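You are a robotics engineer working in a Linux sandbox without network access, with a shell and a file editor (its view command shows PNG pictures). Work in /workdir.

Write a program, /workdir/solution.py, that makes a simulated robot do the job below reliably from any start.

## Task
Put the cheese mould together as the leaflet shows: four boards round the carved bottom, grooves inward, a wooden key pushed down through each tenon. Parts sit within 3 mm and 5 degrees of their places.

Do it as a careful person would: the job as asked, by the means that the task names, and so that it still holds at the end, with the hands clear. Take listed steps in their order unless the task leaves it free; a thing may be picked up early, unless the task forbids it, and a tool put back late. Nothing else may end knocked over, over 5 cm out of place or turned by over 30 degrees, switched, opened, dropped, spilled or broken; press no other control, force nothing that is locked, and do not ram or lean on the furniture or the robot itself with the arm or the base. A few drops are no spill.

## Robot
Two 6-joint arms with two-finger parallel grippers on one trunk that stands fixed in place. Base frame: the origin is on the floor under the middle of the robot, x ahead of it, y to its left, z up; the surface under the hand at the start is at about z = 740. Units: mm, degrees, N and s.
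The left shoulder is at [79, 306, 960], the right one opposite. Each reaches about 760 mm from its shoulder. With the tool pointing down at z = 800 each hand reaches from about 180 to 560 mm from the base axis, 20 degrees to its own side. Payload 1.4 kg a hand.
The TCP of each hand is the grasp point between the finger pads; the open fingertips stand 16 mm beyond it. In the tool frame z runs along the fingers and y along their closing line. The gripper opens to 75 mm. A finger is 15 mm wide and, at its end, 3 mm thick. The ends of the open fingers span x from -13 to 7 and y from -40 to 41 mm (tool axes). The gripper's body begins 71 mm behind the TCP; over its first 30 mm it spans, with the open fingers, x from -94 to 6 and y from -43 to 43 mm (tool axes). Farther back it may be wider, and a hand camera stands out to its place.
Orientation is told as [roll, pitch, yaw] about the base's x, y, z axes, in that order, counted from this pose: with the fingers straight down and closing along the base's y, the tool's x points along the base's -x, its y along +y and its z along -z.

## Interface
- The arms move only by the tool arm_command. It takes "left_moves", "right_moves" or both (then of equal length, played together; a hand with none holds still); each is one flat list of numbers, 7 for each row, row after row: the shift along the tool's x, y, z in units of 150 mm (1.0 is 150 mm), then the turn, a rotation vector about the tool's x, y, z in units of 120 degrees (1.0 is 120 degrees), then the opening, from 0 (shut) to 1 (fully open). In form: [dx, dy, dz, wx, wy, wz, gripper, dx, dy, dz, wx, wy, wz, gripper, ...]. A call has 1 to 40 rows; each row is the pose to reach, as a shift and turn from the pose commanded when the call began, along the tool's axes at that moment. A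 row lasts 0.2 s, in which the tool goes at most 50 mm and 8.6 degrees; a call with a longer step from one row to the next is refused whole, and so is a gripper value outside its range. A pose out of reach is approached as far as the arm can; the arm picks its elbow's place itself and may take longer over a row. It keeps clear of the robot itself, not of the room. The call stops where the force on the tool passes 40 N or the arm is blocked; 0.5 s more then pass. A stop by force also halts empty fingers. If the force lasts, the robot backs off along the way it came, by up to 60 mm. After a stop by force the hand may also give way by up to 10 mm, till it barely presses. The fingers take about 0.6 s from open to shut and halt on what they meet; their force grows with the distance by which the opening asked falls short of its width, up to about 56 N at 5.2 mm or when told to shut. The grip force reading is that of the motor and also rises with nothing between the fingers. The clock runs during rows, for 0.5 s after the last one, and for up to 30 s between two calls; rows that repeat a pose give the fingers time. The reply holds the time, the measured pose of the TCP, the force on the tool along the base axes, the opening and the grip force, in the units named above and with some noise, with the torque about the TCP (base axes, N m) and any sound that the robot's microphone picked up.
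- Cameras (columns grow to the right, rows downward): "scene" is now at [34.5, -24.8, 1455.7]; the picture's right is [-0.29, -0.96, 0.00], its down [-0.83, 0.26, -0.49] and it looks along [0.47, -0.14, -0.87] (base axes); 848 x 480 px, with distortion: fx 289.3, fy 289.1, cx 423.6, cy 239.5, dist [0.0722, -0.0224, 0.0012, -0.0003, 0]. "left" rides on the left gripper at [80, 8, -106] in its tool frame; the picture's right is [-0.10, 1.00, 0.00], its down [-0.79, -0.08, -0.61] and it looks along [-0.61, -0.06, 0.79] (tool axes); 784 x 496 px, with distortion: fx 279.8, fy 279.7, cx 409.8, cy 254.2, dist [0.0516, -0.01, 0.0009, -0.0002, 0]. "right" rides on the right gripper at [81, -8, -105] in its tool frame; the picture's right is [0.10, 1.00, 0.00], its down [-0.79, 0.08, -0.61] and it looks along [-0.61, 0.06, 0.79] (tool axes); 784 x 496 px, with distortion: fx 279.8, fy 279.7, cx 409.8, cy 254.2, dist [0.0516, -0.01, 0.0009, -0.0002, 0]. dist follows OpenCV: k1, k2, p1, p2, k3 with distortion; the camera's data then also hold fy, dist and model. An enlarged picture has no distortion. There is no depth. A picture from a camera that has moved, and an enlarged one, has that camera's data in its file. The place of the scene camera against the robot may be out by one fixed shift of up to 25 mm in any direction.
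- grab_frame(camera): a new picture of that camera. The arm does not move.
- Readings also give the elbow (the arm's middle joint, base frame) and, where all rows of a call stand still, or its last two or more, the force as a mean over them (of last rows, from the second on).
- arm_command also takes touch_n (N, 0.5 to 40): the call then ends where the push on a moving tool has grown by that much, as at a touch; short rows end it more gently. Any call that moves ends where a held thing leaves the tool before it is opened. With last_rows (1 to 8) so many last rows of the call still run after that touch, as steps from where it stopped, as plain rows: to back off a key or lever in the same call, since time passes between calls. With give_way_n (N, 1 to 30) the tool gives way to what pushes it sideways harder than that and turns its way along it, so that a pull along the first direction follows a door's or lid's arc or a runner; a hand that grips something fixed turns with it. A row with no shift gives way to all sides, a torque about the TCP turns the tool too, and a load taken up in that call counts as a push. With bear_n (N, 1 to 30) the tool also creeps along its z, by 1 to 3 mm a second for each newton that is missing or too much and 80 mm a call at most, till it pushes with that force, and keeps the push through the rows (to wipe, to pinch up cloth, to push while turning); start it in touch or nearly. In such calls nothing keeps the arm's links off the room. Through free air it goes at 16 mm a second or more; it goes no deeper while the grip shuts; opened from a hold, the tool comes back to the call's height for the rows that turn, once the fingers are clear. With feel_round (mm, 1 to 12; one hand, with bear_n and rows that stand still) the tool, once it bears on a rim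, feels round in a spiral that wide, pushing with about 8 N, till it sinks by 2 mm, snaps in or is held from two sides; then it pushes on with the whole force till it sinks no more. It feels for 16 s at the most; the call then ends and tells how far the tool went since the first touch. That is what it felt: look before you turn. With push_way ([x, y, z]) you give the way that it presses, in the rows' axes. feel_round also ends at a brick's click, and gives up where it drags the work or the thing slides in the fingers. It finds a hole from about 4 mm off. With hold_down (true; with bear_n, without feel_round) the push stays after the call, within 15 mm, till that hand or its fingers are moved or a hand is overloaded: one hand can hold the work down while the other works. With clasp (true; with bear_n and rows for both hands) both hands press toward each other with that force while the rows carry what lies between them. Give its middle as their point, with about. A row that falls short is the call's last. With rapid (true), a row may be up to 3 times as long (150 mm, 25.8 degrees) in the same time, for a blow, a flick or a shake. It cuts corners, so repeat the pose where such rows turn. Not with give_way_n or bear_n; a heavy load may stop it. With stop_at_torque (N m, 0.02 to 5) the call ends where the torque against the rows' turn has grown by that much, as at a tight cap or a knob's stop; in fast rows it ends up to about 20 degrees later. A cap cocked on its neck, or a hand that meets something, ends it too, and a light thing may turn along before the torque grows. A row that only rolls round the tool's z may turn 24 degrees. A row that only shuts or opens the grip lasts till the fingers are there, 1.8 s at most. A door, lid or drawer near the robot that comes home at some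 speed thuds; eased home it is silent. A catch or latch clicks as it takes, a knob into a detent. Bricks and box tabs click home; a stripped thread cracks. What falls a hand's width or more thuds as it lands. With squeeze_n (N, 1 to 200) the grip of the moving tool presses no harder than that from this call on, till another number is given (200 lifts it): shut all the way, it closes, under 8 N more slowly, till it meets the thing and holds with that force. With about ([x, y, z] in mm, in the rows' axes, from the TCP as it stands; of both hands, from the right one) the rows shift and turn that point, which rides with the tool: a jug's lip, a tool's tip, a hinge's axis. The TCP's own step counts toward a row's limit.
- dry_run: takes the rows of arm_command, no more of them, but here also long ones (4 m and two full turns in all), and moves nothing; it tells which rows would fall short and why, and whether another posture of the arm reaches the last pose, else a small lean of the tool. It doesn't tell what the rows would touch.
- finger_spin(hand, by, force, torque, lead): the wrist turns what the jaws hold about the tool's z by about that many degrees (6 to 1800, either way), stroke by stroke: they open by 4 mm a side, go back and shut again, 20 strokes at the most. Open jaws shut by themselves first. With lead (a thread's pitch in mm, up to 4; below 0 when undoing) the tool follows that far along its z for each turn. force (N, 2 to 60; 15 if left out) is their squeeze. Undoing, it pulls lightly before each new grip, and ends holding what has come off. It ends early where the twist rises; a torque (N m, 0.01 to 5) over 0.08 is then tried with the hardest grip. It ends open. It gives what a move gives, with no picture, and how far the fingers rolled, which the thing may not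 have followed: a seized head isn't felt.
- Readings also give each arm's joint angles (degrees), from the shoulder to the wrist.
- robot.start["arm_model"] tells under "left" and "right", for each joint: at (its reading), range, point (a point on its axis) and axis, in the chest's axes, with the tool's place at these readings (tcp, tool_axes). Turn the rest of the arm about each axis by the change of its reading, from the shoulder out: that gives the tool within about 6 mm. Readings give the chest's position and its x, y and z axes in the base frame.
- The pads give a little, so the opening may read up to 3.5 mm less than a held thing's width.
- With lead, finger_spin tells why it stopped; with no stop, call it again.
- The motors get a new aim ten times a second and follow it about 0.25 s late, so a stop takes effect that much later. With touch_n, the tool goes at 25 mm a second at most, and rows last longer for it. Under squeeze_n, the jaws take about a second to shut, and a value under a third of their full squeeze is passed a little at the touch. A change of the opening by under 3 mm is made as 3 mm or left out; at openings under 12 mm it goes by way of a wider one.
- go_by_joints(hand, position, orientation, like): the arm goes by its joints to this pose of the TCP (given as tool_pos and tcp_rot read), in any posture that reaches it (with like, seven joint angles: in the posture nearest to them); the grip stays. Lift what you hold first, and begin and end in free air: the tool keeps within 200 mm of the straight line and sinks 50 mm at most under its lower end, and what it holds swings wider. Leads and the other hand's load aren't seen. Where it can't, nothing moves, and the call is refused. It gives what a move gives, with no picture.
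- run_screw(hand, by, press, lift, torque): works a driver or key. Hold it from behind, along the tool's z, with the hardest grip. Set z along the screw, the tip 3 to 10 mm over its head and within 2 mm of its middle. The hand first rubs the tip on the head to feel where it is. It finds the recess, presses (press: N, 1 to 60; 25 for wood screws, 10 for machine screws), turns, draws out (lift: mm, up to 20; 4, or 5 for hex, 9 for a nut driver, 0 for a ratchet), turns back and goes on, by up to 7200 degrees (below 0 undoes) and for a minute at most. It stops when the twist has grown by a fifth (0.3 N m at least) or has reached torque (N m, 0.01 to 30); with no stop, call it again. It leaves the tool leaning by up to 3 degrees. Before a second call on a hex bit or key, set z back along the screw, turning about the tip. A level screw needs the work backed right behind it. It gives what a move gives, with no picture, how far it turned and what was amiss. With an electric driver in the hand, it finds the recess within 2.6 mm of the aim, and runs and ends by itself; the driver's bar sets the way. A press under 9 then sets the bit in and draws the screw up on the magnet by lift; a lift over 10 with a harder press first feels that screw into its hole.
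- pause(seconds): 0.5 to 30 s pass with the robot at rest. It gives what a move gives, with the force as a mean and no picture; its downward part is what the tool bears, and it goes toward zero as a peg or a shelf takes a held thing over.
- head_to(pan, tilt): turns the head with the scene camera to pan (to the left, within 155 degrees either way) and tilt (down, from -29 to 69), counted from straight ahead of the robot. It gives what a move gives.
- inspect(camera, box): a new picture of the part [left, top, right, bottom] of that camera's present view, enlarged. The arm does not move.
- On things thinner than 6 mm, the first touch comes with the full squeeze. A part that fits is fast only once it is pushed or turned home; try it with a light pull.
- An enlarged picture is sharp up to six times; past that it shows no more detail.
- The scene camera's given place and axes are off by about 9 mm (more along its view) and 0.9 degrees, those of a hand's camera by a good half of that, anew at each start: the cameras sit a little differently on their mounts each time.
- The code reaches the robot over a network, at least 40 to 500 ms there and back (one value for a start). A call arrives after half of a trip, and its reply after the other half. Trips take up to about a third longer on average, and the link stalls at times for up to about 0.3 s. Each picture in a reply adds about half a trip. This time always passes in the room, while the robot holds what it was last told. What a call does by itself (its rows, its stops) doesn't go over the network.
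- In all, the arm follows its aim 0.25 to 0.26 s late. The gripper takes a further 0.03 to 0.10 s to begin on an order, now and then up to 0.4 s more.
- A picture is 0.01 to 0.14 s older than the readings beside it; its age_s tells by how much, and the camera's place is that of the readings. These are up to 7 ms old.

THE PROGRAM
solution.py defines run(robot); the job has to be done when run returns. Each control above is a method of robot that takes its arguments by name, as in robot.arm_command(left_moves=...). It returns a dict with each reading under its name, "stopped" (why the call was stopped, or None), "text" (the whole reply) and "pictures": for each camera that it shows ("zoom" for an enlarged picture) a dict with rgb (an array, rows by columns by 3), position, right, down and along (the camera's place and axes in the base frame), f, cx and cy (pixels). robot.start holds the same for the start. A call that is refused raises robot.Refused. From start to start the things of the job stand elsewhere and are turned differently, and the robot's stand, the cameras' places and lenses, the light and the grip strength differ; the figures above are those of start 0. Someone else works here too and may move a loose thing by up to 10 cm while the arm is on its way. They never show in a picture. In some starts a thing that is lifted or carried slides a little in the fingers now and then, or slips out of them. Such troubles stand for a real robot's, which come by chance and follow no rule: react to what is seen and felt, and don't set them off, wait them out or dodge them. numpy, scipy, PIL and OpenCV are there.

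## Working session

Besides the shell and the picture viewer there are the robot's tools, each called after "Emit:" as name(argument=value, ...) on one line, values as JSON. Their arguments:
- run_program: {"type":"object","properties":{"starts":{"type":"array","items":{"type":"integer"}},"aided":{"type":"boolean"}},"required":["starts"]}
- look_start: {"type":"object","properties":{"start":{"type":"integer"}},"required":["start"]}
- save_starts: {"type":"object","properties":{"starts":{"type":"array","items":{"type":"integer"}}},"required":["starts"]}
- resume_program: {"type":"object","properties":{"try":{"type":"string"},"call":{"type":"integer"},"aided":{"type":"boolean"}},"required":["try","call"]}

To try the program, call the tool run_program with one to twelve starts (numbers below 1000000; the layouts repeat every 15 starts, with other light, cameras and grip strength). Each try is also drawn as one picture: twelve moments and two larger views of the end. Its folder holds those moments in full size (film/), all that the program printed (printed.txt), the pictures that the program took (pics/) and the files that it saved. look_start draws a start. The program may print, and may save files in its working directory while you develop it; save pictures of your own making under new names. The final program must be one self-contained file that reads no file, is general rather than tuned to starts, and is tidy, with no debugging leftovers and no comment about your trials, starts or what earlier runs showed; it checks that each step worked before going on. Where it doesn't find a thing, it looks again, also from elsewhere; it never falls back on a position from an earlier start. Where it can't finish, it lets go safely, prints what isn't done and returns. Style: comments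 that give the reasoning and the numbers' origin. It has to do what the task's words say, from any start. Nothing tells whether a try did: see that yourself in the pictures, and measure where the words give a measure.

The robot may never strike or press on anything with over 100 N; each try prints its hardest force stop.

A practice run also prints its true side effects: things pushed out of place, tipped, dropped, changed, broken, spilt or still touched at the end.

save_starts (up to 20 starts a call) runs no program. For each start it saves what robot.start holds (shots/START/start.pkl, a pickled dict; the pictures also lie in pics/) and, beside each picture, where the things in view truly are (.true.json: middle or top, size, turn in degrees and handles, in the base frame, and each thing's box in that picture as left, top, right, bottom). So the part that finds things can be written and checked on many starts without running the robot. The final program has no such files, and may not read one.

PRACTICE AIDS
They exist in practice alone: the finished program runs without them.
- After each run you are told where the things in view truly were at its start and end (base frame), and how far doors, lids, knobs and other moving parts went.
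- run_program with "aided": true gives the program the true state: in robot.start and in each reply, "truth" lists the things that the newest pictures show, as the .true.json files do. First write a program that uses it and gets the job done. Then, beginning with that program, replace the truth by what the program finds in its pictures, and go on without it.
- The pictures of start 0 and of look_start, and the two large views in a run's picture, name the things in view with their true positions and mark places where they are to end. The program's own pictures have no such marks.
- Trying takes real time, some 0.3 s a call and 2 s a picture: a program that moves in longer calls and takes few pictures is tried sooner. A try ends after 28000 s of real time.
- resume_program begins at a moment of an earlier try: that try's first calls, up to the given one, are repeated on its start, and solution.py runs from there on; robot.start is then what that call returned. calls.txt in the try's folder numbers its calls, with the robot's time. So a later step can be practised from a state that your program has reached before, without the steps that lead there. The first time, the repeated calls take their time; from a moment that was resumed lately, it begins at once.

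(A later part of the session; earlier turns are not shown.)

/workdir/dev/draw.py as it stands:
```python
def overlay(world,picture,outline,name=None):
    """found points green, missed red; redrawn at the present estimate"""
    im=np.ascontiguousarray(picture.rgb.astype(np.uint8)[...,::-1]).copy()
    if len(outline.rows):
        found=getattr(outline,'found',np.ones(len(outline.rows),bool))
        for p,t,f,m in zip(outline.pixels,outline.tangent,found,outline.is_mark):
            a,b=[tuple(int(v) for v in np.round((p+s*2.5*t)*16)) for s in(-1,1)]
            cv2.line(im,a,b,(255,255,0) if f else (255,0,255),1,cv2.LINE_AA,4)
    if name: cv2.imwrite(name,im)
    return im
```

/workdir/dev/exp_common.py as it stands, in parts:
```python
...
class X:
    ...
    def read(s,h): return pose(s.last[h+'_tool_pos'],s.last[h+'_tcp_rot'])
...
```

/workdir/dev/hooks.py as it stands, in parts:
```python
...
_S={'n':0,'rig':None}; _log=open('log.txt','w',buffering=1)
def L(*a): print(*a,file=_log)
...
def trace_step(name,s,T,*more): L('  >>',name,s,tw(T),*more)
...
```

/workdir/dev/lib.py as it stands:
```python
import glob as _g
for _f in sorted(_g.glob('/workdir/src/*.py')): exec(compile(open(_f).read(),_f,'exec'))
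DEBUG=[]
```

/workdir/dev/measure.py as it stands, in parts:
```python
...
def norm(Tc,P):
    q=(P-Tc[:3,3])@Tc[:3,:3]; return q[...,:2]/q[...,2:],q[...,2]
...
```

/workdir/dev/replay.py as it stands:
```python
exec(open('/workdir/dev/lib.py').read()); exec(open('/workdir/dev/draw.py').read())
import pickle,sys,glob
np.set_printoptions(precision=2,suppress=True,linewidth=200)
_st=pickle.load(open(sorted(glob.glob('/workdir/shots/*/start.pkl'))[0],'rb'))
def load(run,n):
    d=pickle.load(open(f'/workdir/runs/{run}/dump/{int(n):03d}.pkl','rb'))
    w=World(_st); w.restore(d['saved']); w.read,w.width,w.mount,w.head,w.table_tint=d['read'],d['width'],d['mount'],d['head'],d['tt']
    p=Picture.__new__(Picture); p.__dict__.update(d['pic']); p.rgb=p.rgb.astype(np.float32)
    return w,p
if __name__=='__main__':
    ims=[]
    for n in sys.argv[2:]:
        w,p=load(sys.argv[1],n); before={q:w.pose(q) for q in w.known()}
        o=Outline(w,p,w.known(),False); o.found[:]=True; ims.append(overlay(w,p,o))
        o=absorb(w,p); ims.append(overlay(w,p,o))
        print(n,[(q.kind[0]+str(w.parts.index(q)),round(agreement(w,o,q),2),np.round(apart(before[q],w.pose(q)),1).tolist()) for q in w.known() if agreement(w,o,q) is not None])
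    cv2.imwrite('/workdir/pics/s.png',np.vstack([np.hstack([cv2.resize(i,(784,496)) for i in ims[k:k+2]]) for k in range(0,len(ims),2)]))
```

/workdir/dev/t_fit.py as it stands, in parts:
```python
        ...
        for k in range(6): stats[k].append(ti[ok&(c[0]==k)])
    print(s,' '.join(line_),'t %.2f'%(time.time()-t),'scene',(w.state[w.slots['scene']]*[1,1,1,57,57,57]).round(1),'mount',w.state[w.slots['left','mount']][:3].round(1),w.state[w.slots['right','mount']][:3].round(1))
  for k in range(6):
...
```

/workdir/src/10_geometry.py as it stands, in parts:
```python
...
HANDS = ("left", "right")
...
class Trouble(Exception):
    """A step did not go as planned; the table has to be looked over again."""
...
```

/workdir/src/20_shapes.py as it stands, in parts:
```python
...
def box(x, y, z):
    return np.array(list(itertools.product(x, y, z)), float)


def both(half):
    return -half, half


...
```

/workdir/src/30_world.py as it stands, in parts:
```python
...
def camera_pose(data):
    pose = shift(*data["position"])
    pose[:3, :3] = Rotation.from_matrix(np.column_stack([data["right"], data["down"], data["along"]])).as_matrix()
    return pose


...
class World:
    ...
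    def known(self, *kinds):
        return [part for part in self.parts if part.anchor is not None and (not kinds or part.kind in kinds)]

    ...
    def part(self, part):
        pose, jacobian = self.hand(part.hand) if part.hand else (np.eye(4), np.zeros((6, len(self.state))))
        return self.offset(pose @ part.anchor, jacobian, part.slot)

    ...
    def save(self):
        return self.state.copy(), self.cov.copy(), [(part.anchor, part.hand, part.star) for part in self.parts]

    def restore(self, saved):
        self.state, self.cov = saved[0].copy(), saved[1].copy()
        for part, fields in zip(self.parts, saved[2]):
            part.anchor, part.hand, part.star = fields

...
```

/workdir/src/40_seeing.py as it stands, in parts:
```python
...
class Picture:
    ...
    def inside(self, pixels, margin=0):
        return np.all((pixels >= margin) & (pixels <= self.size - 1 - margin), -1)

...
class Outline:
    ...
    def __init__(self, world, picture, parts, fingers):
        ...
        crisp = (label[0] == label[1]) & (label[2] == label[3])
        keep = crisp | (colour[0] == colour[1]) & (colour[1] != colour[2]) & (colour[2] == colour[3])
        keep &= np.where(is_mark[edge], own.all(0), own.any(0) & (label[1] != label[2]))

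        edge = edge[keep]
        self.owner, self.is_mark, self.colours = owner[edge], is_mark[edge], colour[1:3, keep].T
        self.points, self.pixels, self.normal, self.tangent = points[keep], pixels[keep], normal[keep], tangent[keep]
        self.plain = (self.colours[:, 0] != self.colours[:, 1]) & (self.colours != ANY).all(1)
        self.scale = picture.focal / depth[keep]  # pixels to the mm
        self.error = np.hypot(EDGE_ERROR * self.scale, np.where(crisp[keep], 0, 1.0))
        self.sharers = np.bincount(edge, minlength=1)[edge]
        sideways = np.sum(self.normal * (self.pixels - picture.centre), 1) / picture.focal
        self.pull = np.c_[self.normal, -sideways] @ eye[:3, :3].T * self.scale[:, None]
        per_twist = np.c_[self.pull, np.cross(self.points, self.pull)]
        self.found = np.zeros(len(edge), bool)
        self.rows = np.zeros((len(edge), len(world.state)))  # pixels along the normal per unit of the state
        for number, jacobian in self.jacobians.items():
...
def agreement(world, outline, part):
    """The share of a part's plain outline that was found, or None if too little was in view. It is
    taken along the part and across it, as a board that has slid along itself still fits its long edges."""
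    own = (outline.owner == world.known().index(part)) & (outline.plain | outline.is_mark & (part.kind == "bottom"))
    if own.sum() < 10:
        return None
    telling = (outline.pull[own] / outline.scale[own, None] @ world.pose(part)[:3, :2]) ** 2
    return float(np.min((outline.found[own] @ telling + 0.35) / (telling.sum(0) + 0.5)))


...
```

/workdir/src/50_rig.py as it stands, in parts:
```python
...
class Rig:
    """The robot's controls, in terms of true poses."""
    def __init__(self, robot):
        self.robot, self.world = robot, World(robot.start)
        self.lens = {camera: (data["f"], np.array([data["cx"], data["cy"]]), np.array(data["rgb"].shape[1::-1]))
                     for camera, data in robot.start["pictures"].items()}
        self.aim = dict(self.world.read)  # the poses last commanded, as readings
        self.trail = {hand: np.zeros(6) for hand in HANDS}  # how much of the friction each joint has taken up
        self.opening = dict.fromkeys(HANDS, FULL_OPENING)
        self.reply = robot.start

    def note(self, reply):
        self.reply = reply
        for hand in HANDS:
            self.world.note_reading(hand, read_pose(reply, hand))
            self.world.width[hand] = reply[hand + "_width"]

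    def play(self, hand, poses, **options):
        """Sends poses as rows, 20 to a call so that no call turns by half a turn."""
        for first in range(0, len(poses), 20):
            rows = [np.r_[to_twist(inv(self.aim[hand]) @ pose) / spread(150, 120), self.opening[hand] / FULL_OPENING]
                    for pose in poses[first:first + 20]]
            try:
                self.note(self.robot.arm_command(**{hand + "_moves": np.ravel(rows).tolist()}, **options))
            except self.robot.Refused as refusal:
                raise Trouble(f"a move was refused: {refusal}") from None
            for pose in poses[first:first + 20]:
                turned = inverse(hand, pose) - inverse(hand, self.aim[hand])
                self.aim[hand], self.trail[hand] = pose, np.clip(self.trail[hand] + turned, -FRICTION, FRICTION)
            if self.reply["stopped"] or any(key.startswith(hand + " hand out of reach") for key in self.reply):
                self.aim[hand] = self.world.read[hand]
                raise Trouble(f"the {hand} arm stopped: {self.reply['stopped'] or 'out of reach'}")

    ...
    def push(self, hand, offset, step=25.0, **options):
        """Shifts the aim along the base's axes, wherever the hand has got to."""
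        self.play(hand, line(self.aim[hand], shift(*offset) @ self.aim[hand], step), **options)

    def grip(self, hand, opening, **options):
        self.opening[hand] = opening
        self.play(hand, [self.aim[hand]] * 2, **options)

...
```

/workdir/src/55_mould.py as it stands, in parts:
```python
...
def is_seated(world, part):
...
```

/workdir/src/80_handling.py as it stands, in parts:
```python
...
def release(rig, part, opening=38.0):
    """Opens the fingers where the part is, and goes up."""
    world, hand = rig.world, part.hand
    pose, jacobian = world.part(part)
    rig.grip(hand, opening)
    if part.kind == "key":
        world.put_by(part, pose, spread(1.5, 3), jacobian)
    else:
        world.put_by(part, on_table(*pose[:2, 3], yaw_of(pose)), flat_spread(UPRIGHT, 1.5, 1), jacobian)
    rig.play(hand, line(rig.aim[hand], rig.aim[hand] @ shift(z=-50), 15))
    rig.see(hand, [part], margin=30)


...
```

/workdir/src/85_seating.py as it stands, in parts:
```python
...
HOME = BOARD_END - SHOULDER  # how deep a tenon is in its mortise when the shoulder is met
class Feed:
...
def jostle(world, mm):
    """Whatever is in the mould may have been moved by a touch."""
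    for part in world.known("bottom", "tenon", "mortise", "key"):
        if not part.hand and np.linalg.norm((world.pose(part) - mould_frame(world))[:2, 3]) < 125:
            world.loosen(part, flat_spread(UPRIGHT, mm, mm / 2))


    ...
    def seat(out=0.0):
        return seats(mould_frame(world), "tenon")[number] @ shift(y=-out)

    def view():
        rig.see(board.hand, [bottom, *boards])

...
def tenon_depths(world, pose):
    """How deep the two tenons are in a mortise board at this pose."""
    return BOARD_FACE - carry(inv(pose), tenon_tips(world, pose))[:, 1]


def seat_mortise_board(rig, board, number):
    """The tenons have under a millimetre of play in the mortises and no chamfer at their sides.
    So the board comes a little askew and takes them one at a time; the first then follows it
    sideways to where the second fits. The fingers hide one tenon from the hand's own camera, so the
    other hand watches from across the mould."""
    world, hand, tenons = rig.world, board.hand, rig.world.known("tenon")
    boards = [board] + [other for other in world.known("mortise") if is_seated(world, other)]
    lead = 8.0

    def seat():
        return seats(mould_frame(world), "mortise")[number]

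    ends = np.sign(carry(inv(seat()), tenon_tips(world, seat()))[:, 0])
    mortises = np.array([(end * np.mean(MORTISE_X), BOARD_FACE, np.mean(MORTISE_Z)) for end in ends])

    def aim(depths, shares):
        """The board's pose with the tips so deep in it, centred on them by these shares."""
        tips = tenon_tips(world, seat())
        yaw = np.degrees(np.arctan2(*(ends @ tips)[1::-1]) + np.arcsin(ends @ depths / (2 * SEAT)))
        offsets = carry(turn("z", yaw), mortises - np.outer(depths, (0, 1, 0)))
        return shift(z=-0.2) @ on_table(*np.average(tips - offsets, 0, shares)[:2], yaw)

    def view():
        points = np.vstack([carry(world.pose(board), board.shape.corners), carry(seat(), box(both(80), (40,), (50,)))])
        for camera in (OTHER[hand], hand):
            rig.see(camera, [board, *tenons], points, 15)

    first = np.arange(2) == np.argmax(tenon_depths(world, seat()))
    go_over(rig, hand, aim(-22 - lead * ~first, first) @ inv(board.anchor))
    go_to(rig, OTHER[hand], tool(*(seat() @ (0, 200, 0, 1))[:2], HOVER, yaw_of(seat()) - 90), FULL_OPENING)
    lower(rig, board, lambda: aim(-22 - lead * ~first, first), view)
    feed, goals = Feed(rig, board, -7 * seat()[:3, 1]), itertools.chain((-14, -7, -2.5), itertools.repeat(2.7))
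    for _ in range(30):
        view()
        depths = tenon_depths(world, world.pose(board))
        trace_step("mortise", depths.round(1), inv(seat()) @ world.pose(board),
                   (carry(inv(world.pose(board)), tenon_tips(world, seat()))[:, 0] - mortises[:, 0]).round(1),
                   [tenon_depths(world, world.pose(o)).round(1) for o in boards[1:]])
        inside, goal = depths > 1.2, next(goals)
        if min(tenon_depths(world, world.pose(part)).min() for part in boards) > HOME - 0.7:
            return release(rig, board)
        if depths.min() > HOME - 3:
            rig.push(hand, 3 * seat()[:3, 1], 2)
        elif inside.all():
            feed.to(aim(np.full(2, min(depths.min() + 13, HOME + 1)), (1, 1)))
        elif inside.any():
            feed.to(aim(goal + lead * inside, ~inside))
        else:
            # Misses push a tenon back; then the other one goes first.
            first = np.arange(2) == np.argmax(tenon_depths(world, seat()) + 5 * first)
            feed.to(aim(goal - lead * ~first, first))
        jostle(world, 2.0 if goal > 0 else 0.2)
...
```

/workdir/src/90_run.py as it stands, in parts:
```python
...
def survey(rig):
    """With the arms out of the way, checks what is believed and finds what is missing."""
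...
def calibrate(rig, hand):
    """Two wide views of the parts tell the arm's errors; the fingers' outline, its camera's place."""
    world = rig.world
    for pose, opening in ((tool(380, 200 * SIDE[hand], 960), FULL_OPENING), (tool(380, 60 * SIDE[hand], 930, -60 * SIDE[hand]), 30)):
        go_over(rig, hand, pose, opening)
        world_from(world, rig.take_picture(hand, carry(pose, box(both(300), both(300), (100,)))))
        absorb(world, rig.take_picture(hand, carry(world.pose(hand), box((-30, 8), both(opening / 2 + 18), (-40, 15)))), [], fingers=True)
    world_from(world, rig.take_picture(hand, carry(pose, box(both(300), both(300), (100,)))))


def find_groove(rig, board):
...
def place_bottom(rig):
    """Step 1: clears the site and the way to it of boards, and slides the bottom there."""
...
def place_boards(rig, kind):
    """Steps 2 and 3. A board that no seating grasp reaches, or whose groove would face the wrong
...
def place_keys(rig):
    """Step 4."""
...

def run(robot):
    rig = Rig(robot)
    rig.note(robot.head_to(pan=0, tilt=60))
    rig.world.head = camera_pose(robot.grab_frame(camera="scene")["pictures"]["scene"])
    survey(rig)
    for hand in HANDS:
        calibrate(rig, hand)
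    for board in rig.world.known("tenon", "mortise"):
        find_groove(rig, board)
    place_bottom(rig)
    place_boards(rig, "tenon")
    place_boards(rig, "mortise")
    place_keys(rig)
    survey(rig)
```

View /workdir/pics/s.png

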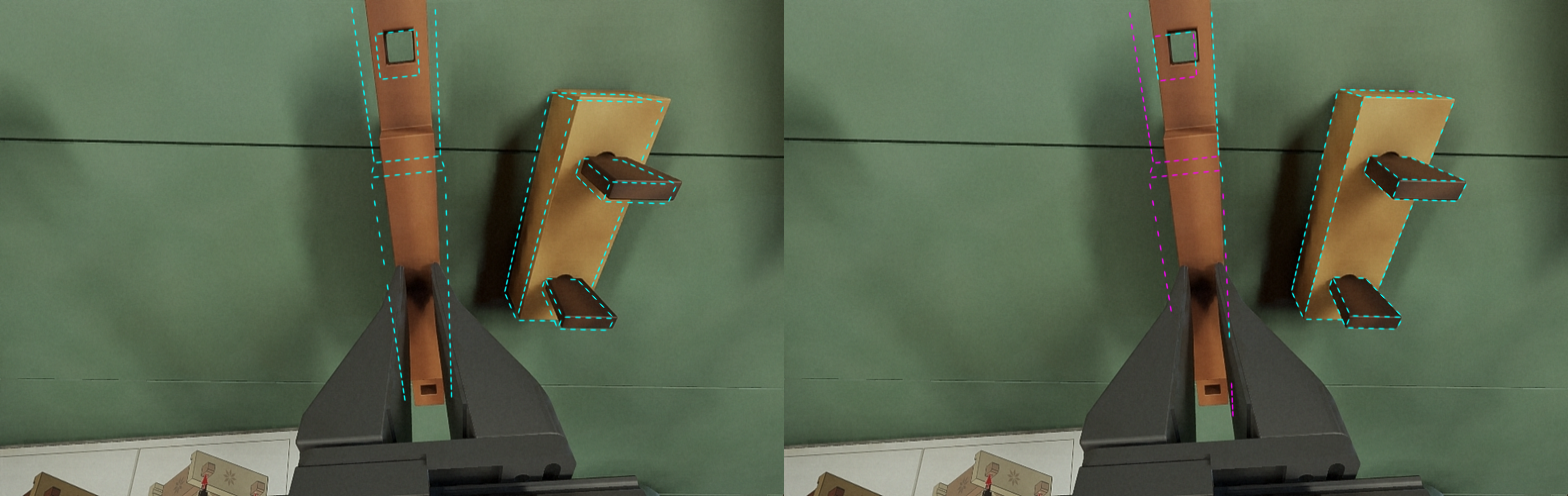

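```bash
cd /workdir; python3 dev/replay.py 017_start22 29 30; tail -22 runs/017_start22/log.txt; cp pics/s.png pics/s1.png; ls runs/016_start17; tail -12 runs/016_start17/log.txt
```

```text
29 [('m3', 0.7, [0.1, 0.2]), ('h6', 0.97, [0.1, 0.0]), ('k9', 0.96, [0.1, 0.1])]
30 [('m3', 0.3, [1.7, 0.0]), ('h6', 0.97, [0.7, 0.1]), ('k9', 0.97, [0.7, 0.1]), ('k10', 0.9, [0.7, 0.2])]
  pic 24 left b0:0.99 t1:0.86 m3:0.91
  mv left 1 t49 [310.3 203.7 821.8] lag [0.9 0.2 2.9] F [-4.1 1.1 2.1] w 38.4  
  mv left 2 t50 [311.0 202.5 786.5] lag [2.1 -0.5 3.3] F [-4.5 1.7 1.3] w 38.4  
  pic 25 left b0:0.99 t1:0.98 m3:0.70
  mv left 2 t52 [310.0 203.6 785.2] lag [0.7 0.4 1.9] F [0.0 -0.2 0.3] w 17.5  
  mv left 4 t53 [306.2 203.5 825.0] lag [-3.1 0.6 -3.5] F [-0.9 0.9 -2.3] w 17.5  
  pic 26 left b0:1.00 t1:0.87 m3:0.70
  mv left 4 t55 [306.7 202.7 906.2] lag [-2.9 -0.0 -2.7] F [-0.1 1.4 -4.7] w 17.5  
  mv left 5 t56 [259.6 329.0 901.7] lag [-0.4 -1.3 -3.5] F [4.6 3.1 -0.9] w 17.5  
  pic 27 left t1:0.90 m3:0.70 h6:0.97 k9:0.96 k10:0.96
  mv left 5 t58 [260.7 332.9 810.0] lag [1.5 1.7 -0.8] F [-2.0 0.0 1.3] w 17.5  
  pic 28 left m3:0.70 h6:0.97 k9:0.96 k10:0.89
  mv left 1 t59 [258.8 330.2 791.2] lag [-0.2 2.6 -0.9] F [-0.6 0.4 0.1] w 17.5  
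  pic 29 left m3:0.70 h6:0.97 k9:0.96
  mv left 3 t60 [260.7 329.5 786.3] lag [-0.1 1.8 2.5] F [0.9 1.8 3.5] w 17.5  
RELEASE mortise3@[260.6 329.2 741.1]
  mv left 2 t62 [260.9 329.6 785.0] lag [0.1 1.9 1.3] F [-0.4 -0.4 1.9] w 37.6  
  mv left 4 t63 [255.1 327.8 830.7] lag [-1.6 -0.4 -2.6] F [-0.2 -0.2 -1.8] w 37.6  
  pic 30 left m3:0.30 h6:0.97 k9:0.97 k10:0.90
  pic 30 left m3:0.18 h6:0.97 k9:0.97 k10:0.90
  pic 30 left h6:0.97 k9:0.97 k10:0.90
TROUBLE a mortise is not where it was in release
calls.txt
film
film.png
log.txt
ov
pics
printed.txt
solution.py
PARK tenon1@[594.0 -13.9 740.0] left c4.6 o38
PICK tenon1@[594.0 -13.9 740.0] left c4.6 o38
  mv right 3 t134 [288.8 -8.5 905.0] lag [-2.0 -0.8 -3.1] F [-1.3 -0.9 -3.0] w 38.4  
  mv right 22 t140 [191.9 -539.7 962.8] lag [2.0 0.2 -2.1] F [2.2 -1.2 0.2] w 38.4  
  mv left 26 t146 [550.5 54.5 906.1] lag [0.3 4.5 1.2] F [-7.6 3.2 -2.2] w 37.4  
  pic 49 left t1:0.97 m4:0.98
  mv left 4 t148 [550.8 42.2 825.3] lag [1.5 2.6 3.7] F [5.5 -0.1 2.2] w 37.4  
  mv left 1 t149 [550.0 47.5 823.5] lag [-2.7 -0.5 -6.5] F [8.4 -2.7 -1.1] w 37.4  
  pic 50 left t1:0.45 m4:0.95
  pic 50 left t1:0.36 m4:0.95
  pic 50 left m4:0.95
TROUBLE a tenon is not where it was in pick
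```

View /workdir/pics/s1.png

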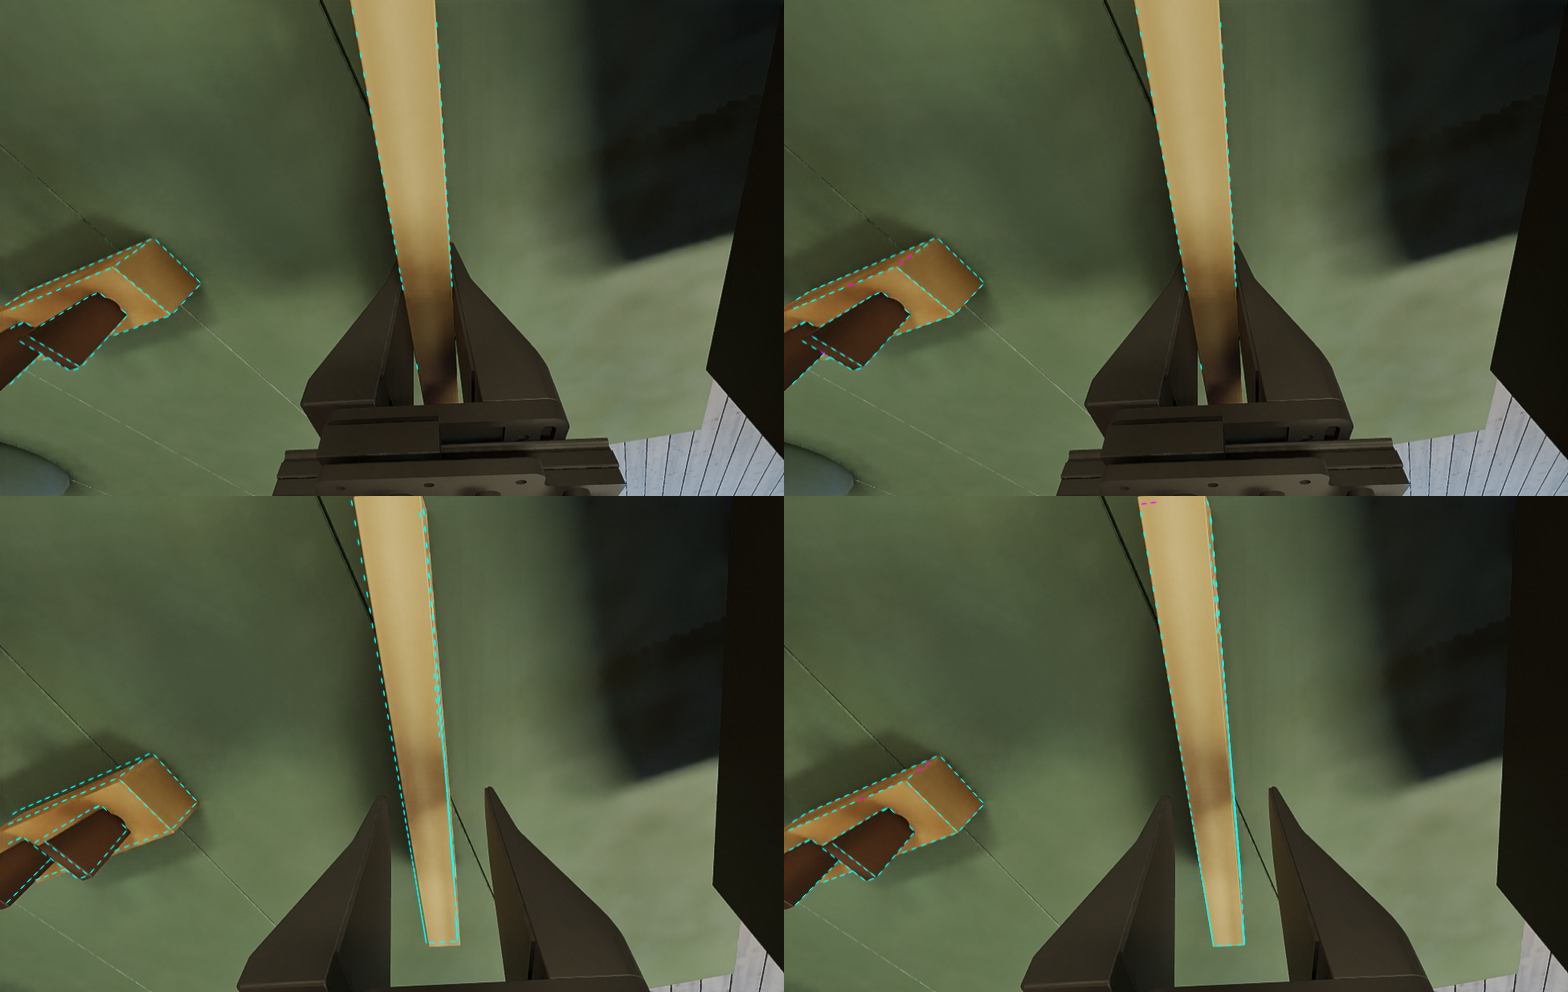

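```bash
cd /workdir; head -8 runs/017_start17/calls.txt | cut -c1-200; tail -3 runs/017_start17/calls.txt | cut -c1-200; cat dev/lib.py; for r in runs/01[4-7]*; do echo $r $(grep -c "^PICK" $r/log.txt) $(grep TROUBLE $r/log.txt); done
```

```text
1 1.3 s head_to
2 1.4 s grab_frame
3 2.9 s arm_command
4 4.2 s arm_command
5 4.3 s inspect
6 5.1 s inspect
7 7.0 s inspect
8 8.9 s inspect
319 357.6 s inspect
320 357.9 s inspect
321 359.1 s arm_command
import glob as _g
for _f in sorted(_g.glob('/workdir/src/*.py')): exec(compile(open(_f).read(),_f,'exec'))
DEBUG=[]
runs/014_start20
runs/014_start34
runs/015_start20
runs/015_start22
runs/015_start34
runs/016_start17 3 TROUBLE a tenon is not where it was in pick
runs/016_start22 1 TROUBLE a bottom is not where it was in drag
runs/016_start34 4 TROUBLE a mortise board would not go over the tenons in seat_mortise_board
runs/016_start43 1 TROUBLE a bottom is not where it was in drag
runs/017_start17 6 TROUBLE the right arm stopped: out of reach in seat_mortise_board
runs/017_start22 1 TROUBLE a mortise is not where it was in release
runs/017_start34 4 TROUBLE the right arm stopped: out of reach in seat_mortise_board
runs/017_start43 3 TROUBLE a tenon is not where it was in pickgrep: runs/014_start20/log.txt: No such file or directory
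grep: runs/014_start20/log.txt: No such file or directory
grep: runs/014_start34/log.txt: No such file or directory
grep: runs/014_start34/log.txt: No such file or directory
grep: runs/015_start20/log.txt: No such file or directory
grep: runs/015_start20/log.txt: No such file or directory
grep: runs/015_start22/log.txt: No such file or directory
grep: runs/015_start22/log.txt: No such file or directory
grep: runs/015_start34/log.txt: No such file or directory
grep: runs/015_start34/log.txt: No such file or directory
```

```bash
cd /workdir; python3 - <<'E'
import re
def sub(f,a,b):
    s=open(f).read(); assert s.count(a)==1,(f,a,s.count(a)); open(f,'w').write(s.replace(a,b))
sub('src/40_seeing.py',"""        self.scale = picture.focal / depth[keep]""","""        self.central = picture.inside(self.pixels, 20)  # else the real edge may be just out of the picture
        self.scale = picture.focal / depth[keep]""")
sub('src/40_seeing.py',"""    if own.sum() < 10:
        return None""","""    own &= outline.central | outline.found
    if own.sum() < 10:
        return None""")
sub('src/40_seeing.py',"(outline.found[own] @ telling + 0.35) / (telling.sum(0) + 0.5)","(outline.found[own] @ telling + 0.7) / (telling.sum(0) + 1)")
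sub('src/85_seating.py',"""        if min(tenon_depths(world, world.pose(part)).min() for part in boards) > HOME - 0.7:
            return release(rig, board)
        if depths.min() > HOME - 3:
            rig.push(hand, 3 * seat()[:3, 1], 2)
        elif inside.all():""","""        if depths.min() > HOME - 3.5:
            return push_home(rig, board, view)
        if inside.all():""")
sub('src/85_seating.py',"""def seat_mortise_board(""","""def push_home(rig, board, view):
    \"\"\"The keys need the mortise boards home to within a millimetre, which the pictures barely tell.
    So the board is pushed on until the whole mould gives way.\"\"\"
    world = rig.world
    others = [other for other in world.known("tenon", "mortise") if other is not board and is_seated(world, other)]
    ahead, before = world.pose(board)[:3, 1], [world.pose(other)[:3, 3] for other in others]
    for _ in range(6):
        rig.push(board.hand, 3 * ahead, 2)
        jostle(world, 2.0)
        view()
        moved = [(world.pose(other)[:3, 3] - start) @ ahead for other, start in zip(others, before)]
        trace_step("home", np.round(moved, 1), np.eye(4), [tenon_depths(world, world.pose(o)).round(1) for o in world.known("mortise") if is_seated(world, o) or o is board])
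        if min(moved) > 1.2:
            break
    release(rig, board)


def seat_mortise_board(""")
sub('src/85_seating.py',"""    boards = [board] + [other for other in world.known("mortise") if is_seated(world, other)]
    lead = 8.0""","""    lead = 8.0""")
sub('src/85_seating.py',""".round(1),
                   [tenon_depths(world, world.pose(o)).round(1) for o in boards[1:]])""",""".round(1))""")
sub('src/85_seating.py',"(seat() @ (0, 200, 0, 1))","(seat() @ (0, 212, 0, 1))")
sub('src/80_handling.py',"""    pose, jacobian = world.part(part)
    rig.grip(hand, opening)""","""    strain = (rig.aim[hand] - world.read[hand])[:3, 3] * (1, 1, 0)
    if np.linalg.norm(strain) > 5:  # else the hand would spring sideways, and a finger would drag the part up
        rig.push(hand, strain * (4 / np.linalg.norm(strain) - 1))
    pose, jacobian = world.part(part)
    rig.grip(hand, opening)""")
sub('src/50_rig.py',"""            if self.reply["stopped"] or any(key.startswith(hand + " hand out of reach") for key in self.reply):
                self.aim[hand] = self.world.read[hand]
                raise Trouble(f"the {hand} arm stopped: {self.reply['stopped'] or 'out of reach'}")""",
"""            short = next((why for key, why in self.reply.items() if key.startswith(hand + " hand out of reach")), None)
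            if self.reply["stopped"] or short:
                self.aim[hand] = self.world.read[hand]
                raise Trouble(f"the {hand} arm stopped: {self.reply['stopped'] or short}")""")
s=open('src/90_run.py').read()
s=s[:s.index('def run(robot)')]+'''def work(rig):
    world = rig.world
    for hand in HANDS:
        if hand not in rig.calibrated:
            calibrate(rig, hand)
    for board in world.known("tenon", "mortise"):
        find_groove(rig, board)
    if not any(is_seated(world, board) for board in world.known("tenon")):
        place_bottom(rig)
    place_boards(rig, "tenon")
    place_boards(rig, "mortise")
    place_keys(rig)


def run(robot):
    rig = Rig(robot)
    rig.note(robot.head_to(pan=0, tilt=60))
    rig.world.head = camera_pose(robot.grab_frame(camera="scene")["pictures"]["scene"])
    survey(rig)
    work(rig)
    survey(rig)
'''
s=s.replace('''box(both(300), both(300), (100,)))))


def find_groove''','''box(both(300), both(300), (100,)))))
    rig.calibrated.add(hand)


def find_groove''')
open('src/90_run.py','w').write(s)
sub('src/50_rig.py',"""        self.reply = robot.start
""","""        self.reply = robot.start
        self.calibrated = set()
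""")
E
cat >> dev/hooks.py <<'E'
# checkpoints: ck/CALL.pkl at every pick; dev/resume.txt (run call) loads one
class _Count:
    def __init__(s,r): s.__dict__['r']=r
    def __getattr__(s,k):
        v=getattr(s.r,k)
        if k in('start','Refused'): return v
        def g(**kw):
            _S['calls']=_S.get('calls',0)+1
            return v(**kw)
        return g
def _ck(rig):
    w=rig.world; _os.makedirs('ck',exist_ok=True)
    d=dict(saved=w.save(),w={k:getattr(w,k) for k in('read','width','mount','head','table_tint')},r={k:v for k,v in rig.__dict__.items() if k not in('world','robot','reply')})
    _pk.dump(d,open('ck/%d.pkl'%_S['calls'],'wb')); L('CHECKPOINT',_S['calls'])
_pick=pick
def pick(rig,*a,**k): _ck(rig); return _pick(rig,*a,**k)
_init=Rig.__init__
def _ri(self,robot):
    if robot.start['t']>0:
        run,call=open('/workdir/dev/resume.txt').read().split()
        d=_pk.load(open(f'/workdir/runs/{run}/ck/{call}.pkl','rb')); _S['calls']=int(call)
        self.world=World(_pk.load(open('/workdir/shots/0/start.pkl','rb'))); self.world.restore(d['saved']); self.world.__dict__.update(d['w']); self.__dict__.update(d['r'])
        self.robot=robot; self.reply=robot.start
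    else: _init(self,robot)
Rig.__init__=_ri
_run2=run
def run(robot): _run2(_Count(robot))
E
ls shots; python3 tools/build.py dev/hooks.py
```

```text
0
1
10
11
12
13
14
2
3
4
5
6
7
8
9
1823 lines
```

Emit:
run_program(starts=[17,34], aided=true)

```text
start 17: the program ran to its end; ended at 119 s after 86 calls; force stops 0; side effects: none; picture: runs/018_start17/film.png
truly, at the start (base frame, mm): carved mould bottom middle [444.0, -95.0, 751.0], turned 167.0 degrees; tenon board middle [604.0, -27.0, 772.0], turned -57.0 degrees; mortise board middle [424.0, 125.0, 772.0], turned -156.0 degrees; tenon board middle [610.0, -410.0, 772.0], turned 54.0 degrees; mortise board middle [496.0, -236.0, 772.0], turned 8.0 degrees; wooden key middle [502.0, 295.0, 773.0], turned -90.0 degrees; wooden key middle [562.0, 295.0, 773.0], turned -90.0 degrees; wooden key middle [502.0, -295.0, 773.0], turned -90.0 degrees; wooden key middle [562.0, -295.0, 773.0], turned -90.0 degrees
truly, at the end (base frame, mm): carved mould bottom middle [366.0, -17.0, 751.0], turned 176.0 degrees; tenon board middle [604.0, -27.0, 772.0], turned -57.0 degrees; mortise board middle [334.0, 201.0, 772.0], turned 179.0 degrees; tenon board middle [610.0, -410.0, 772.0], turned 54.0 degrees; mortise board middle [496.0, -236.0, 772.0], turned 8.0 degrees; wooden key middle [502.0, 295.0, 773.0], turned -90.0 degrees; wooden key middle [562.0, 295.0, 773.0], turned -90.0 degrees; wooden key middle [502.0, -295.0, 773.0], turned -90.0 degrees; wooden key middle [562.0, -295.0, 773.0], turned -90.0 degrees; curd bowl middle [875.0, -430.0, 781.0], turned -90.0 degrees; leaflet middle [855.0, -91.0, 873.0], turned -89.0 degrees
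TROUBLE a tenon is not where it was in pick pic 40
real 172 s, 40 pictures

start 34: the program ran to its end; ended at 260 s after 247 calls; force stops 0; side effects: mould mortise0 is still touched; picture: runs/018_start34/film.png
truly, at the start (base frame, mm): carved mould bottom middle [479.0, -79.0, 751.0], turned -67.0 degrees; tenon board middle [518.0, 94.0, 772.0], turned 28.0 degrees; mortise board middle [581.0, 298.0, 772.0], turned 143.0 degrees; tenon board middle [560.0, -222.0, 772.0], turned -163.0 degrees; mortise board middle [464.0, -342.0, 772.0], turned -4.0 degrees; wooden key middle [502.0, 195.0, 773.0], turned -90.0 degrees; wooden key middle [562.0, 195.0, 773.0], turned -90.0 degrees; wooden key middle [502.0, -395.0, 773.0], turned -90.0 degrees
truly, at the end (base frame, mm): carved mould bottom middle [370.0, 13.0, 751.0], turned -86.0 degrees; tenon board middle [437.0, 18.0, 772.0], turned 95.0 degrees; mortise board middle [358.0, 145.0, 781.0], turned -173.0 degrees; tenon board middle [303.0, 9.0, 772.0], turned -85.0 degrees; mortise board middle [376.0, -54.0, 772.0], turned 4.0 degrees; wooden key middle [502.0, -395.0, 773.0], turned -90.0 degrees
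TROUBLE a mortise is not where it was in seat_mortise_board pic 115
real 462 s, 115 pictures
```

```bash
cd /workdir; tail -8 runs/018_start17/log.txt; tail -32 runs/018_start34/log.txt;  python3 dev/replay.py 018_start17 39 40; cp pics/s.png pics/s1.png; python3 dev/replay.py 018_start34 114 115
```

```text
CHECKPOINT 83
PICK tenon2@[605.3 -399.0 740.0] right c2.6 o57
  mv left 19 t114 [190.3 541.2 965.5] lag [0.5 1.8 -0.0] F [2.2 1.2 -0.3] w 0.0  
  mv right 19 t119 [594.9 -385.7 907.7] lag [0.8 -0.7 2.7] F [2.7 -1.4 0.3] w 57.3  
  pic 40 right t2:0.55 h6:0.87 k10:0.93
  pic 40 right t2:0.55 h6:0.87 k10:0.93
  pic 40 right h6:0.97 k10:0.93
TROUBLE a tenon is not where it was in pick
  mv right 1 t231 [338.2 -59.5 785.5] lag [-0.2 -3.9 3.5] F [4.9 2.0 1.6] w 17.6  
  mv right 2 t232 [338.7 -57.6 781.5] lag [0.4 -2.2 -0.4] F [-5.6 -5.0 1.6] w 37.7  
  mv right 4 t234 [335.2 -62.5 826.3] lag [-1.1 -3.7 -5.9] F [1.9 1.4 -1.9] w 37.7  
  pic 106 right b0:0.99 t1:0.96 t2:0.97 m3:0.70 m4:0.96 h5:0.95
CHECKPOINT 225
PICK mortise3@[580.5 289.9 740.0] left c2.5 o48
  mv right 4 t235 [337.0 -60.2 906.7] lag [0.7 -2.2 -5.0] F [-0.1 -0.5 -1.8] w 37.7  
  mv right 20 t240 [189.7 -539.2 964.0] lag [-0.2 0.9 -1.3] F [3.3 -1.4 3.5] w 37.7  
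  mv left 9 t242 [544.0 306.4 905.9] lag [-1.8 -0.5 0.9] F [-7.8 -0.3 -0.6] w 47.0  
  pic 107 left m3:0.96 h5:0.92 k7:0.92 k8:0.93
  mv left 4 t244 [546.8 306.6 833.2] lag [0.9 0.8 3.0] F [-5.4 -0.4 1.0] w 47.0  
  pic 108 left m3:0.97 h5:0.91 k7:0.91
  mv left 1 t245 [548.6 305.2 820.1] lag [0.2 1.1 2.4] F [7.3 0.6 0.0] w 47.0  
  mv left 2 t246 [559.4 305.2 786.3] lag [-2.4 2.6 0.4] F [-10.0 0.8 0.7] w 47.0  
  pic 109 left m3:0.97 h5:0.98 k7:0.88
  mv left 2 t247 [560.4 305.1 787.4] lag [-1.6 1.3 1.1] F [-0.1 0.2 0.6] w 17.6  
  mv left 4 t248 [557.1 304.8 820.7] lag [-5.0 1.5 -10.3] F [-0.9 0.5 -3.1] w 17.6  
  pic 110 left m3:0.97 h5:0.98 k7:0.90 k8:0.93
SEAT_MORTISE_BOARD mortise3@[579.9 293.8 773.1] 1
  mv left 4 t250 [556.8 304.2 904.6] lag [-5.3 1.3 -10.8] F [-4.3 0.2 -3.3] w 17.6  
  mv left 10 t253 [325.2 141.6 903.0] lag [-1.9 3.0 -2.0] F [4.9 -1.2 -1.3] w 17.6  
  mv right 17 t257 [367.4 -136.4 905.1] lag [-0.7 1.3 0.1] F [2.6 1.1 0.6] w 74.6  
  pic 111 right b0:0.66 t1:0.80 t2:0.80
  pic 112 left b0:0.99 t1:0.96 t2:0.95 m3:0.98 m4:0.99
  mv left 4 t258 [325.9 138.7 825.3] lag [-2.0 1.2 0.3] F [0.5 0.8 0.3] w 17.6  
  pic 113 right b0:0.74 t1:0.83 t2:0.81 m3:0.90
  pic 114 left b0:0.99 t1:0.97 t2:0.98 m3:0.98 m4:0.93
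  mv left 2 t260 [328.5 136.9 796.1] lag [-1.0 -0.3 -0.2] F [4.2 -1.4 -1.4] w 17.6  
  pic 115 right b0:0.96 t1:0.85 t2:0.65 m3:0.43
  pic 115 right b0:0.98 t1:0.85 t2:0.65 m3:0.46
  pic 115 right b0:0.98 t1:0.85 t2:0.66
TROUBLE a mortise is not where it was in seat_mortise_board
39 [('b0', 0.99, [10.3, 3.1]), ('m4', 0.97, [0.6, 0.1])]
40 [('t2', 0.55, [1.6, 0.2]), ('h6', 0.87, [1.2, 0.1]), ('k10', 0.93, [1.1, 0.4])]
114 [('b0', 0.99, [0.0, 0.0]), ('t1', 0.97, [0.1, 0.1]), ('t2', 0.98, [0.0, 0.0]), ('m3', 0.98, [0.2, 0.2]), ('m4', 0.93, [0.0, 0.0])]
115 [('b0', 0.96, [0.0, 0.0]), ('t1', 0.85, [0.0, 0.0]), ('t2', 0.65, [0.0, 0.0]), ('m3', 0.43, [0.7, 0.1])]
```

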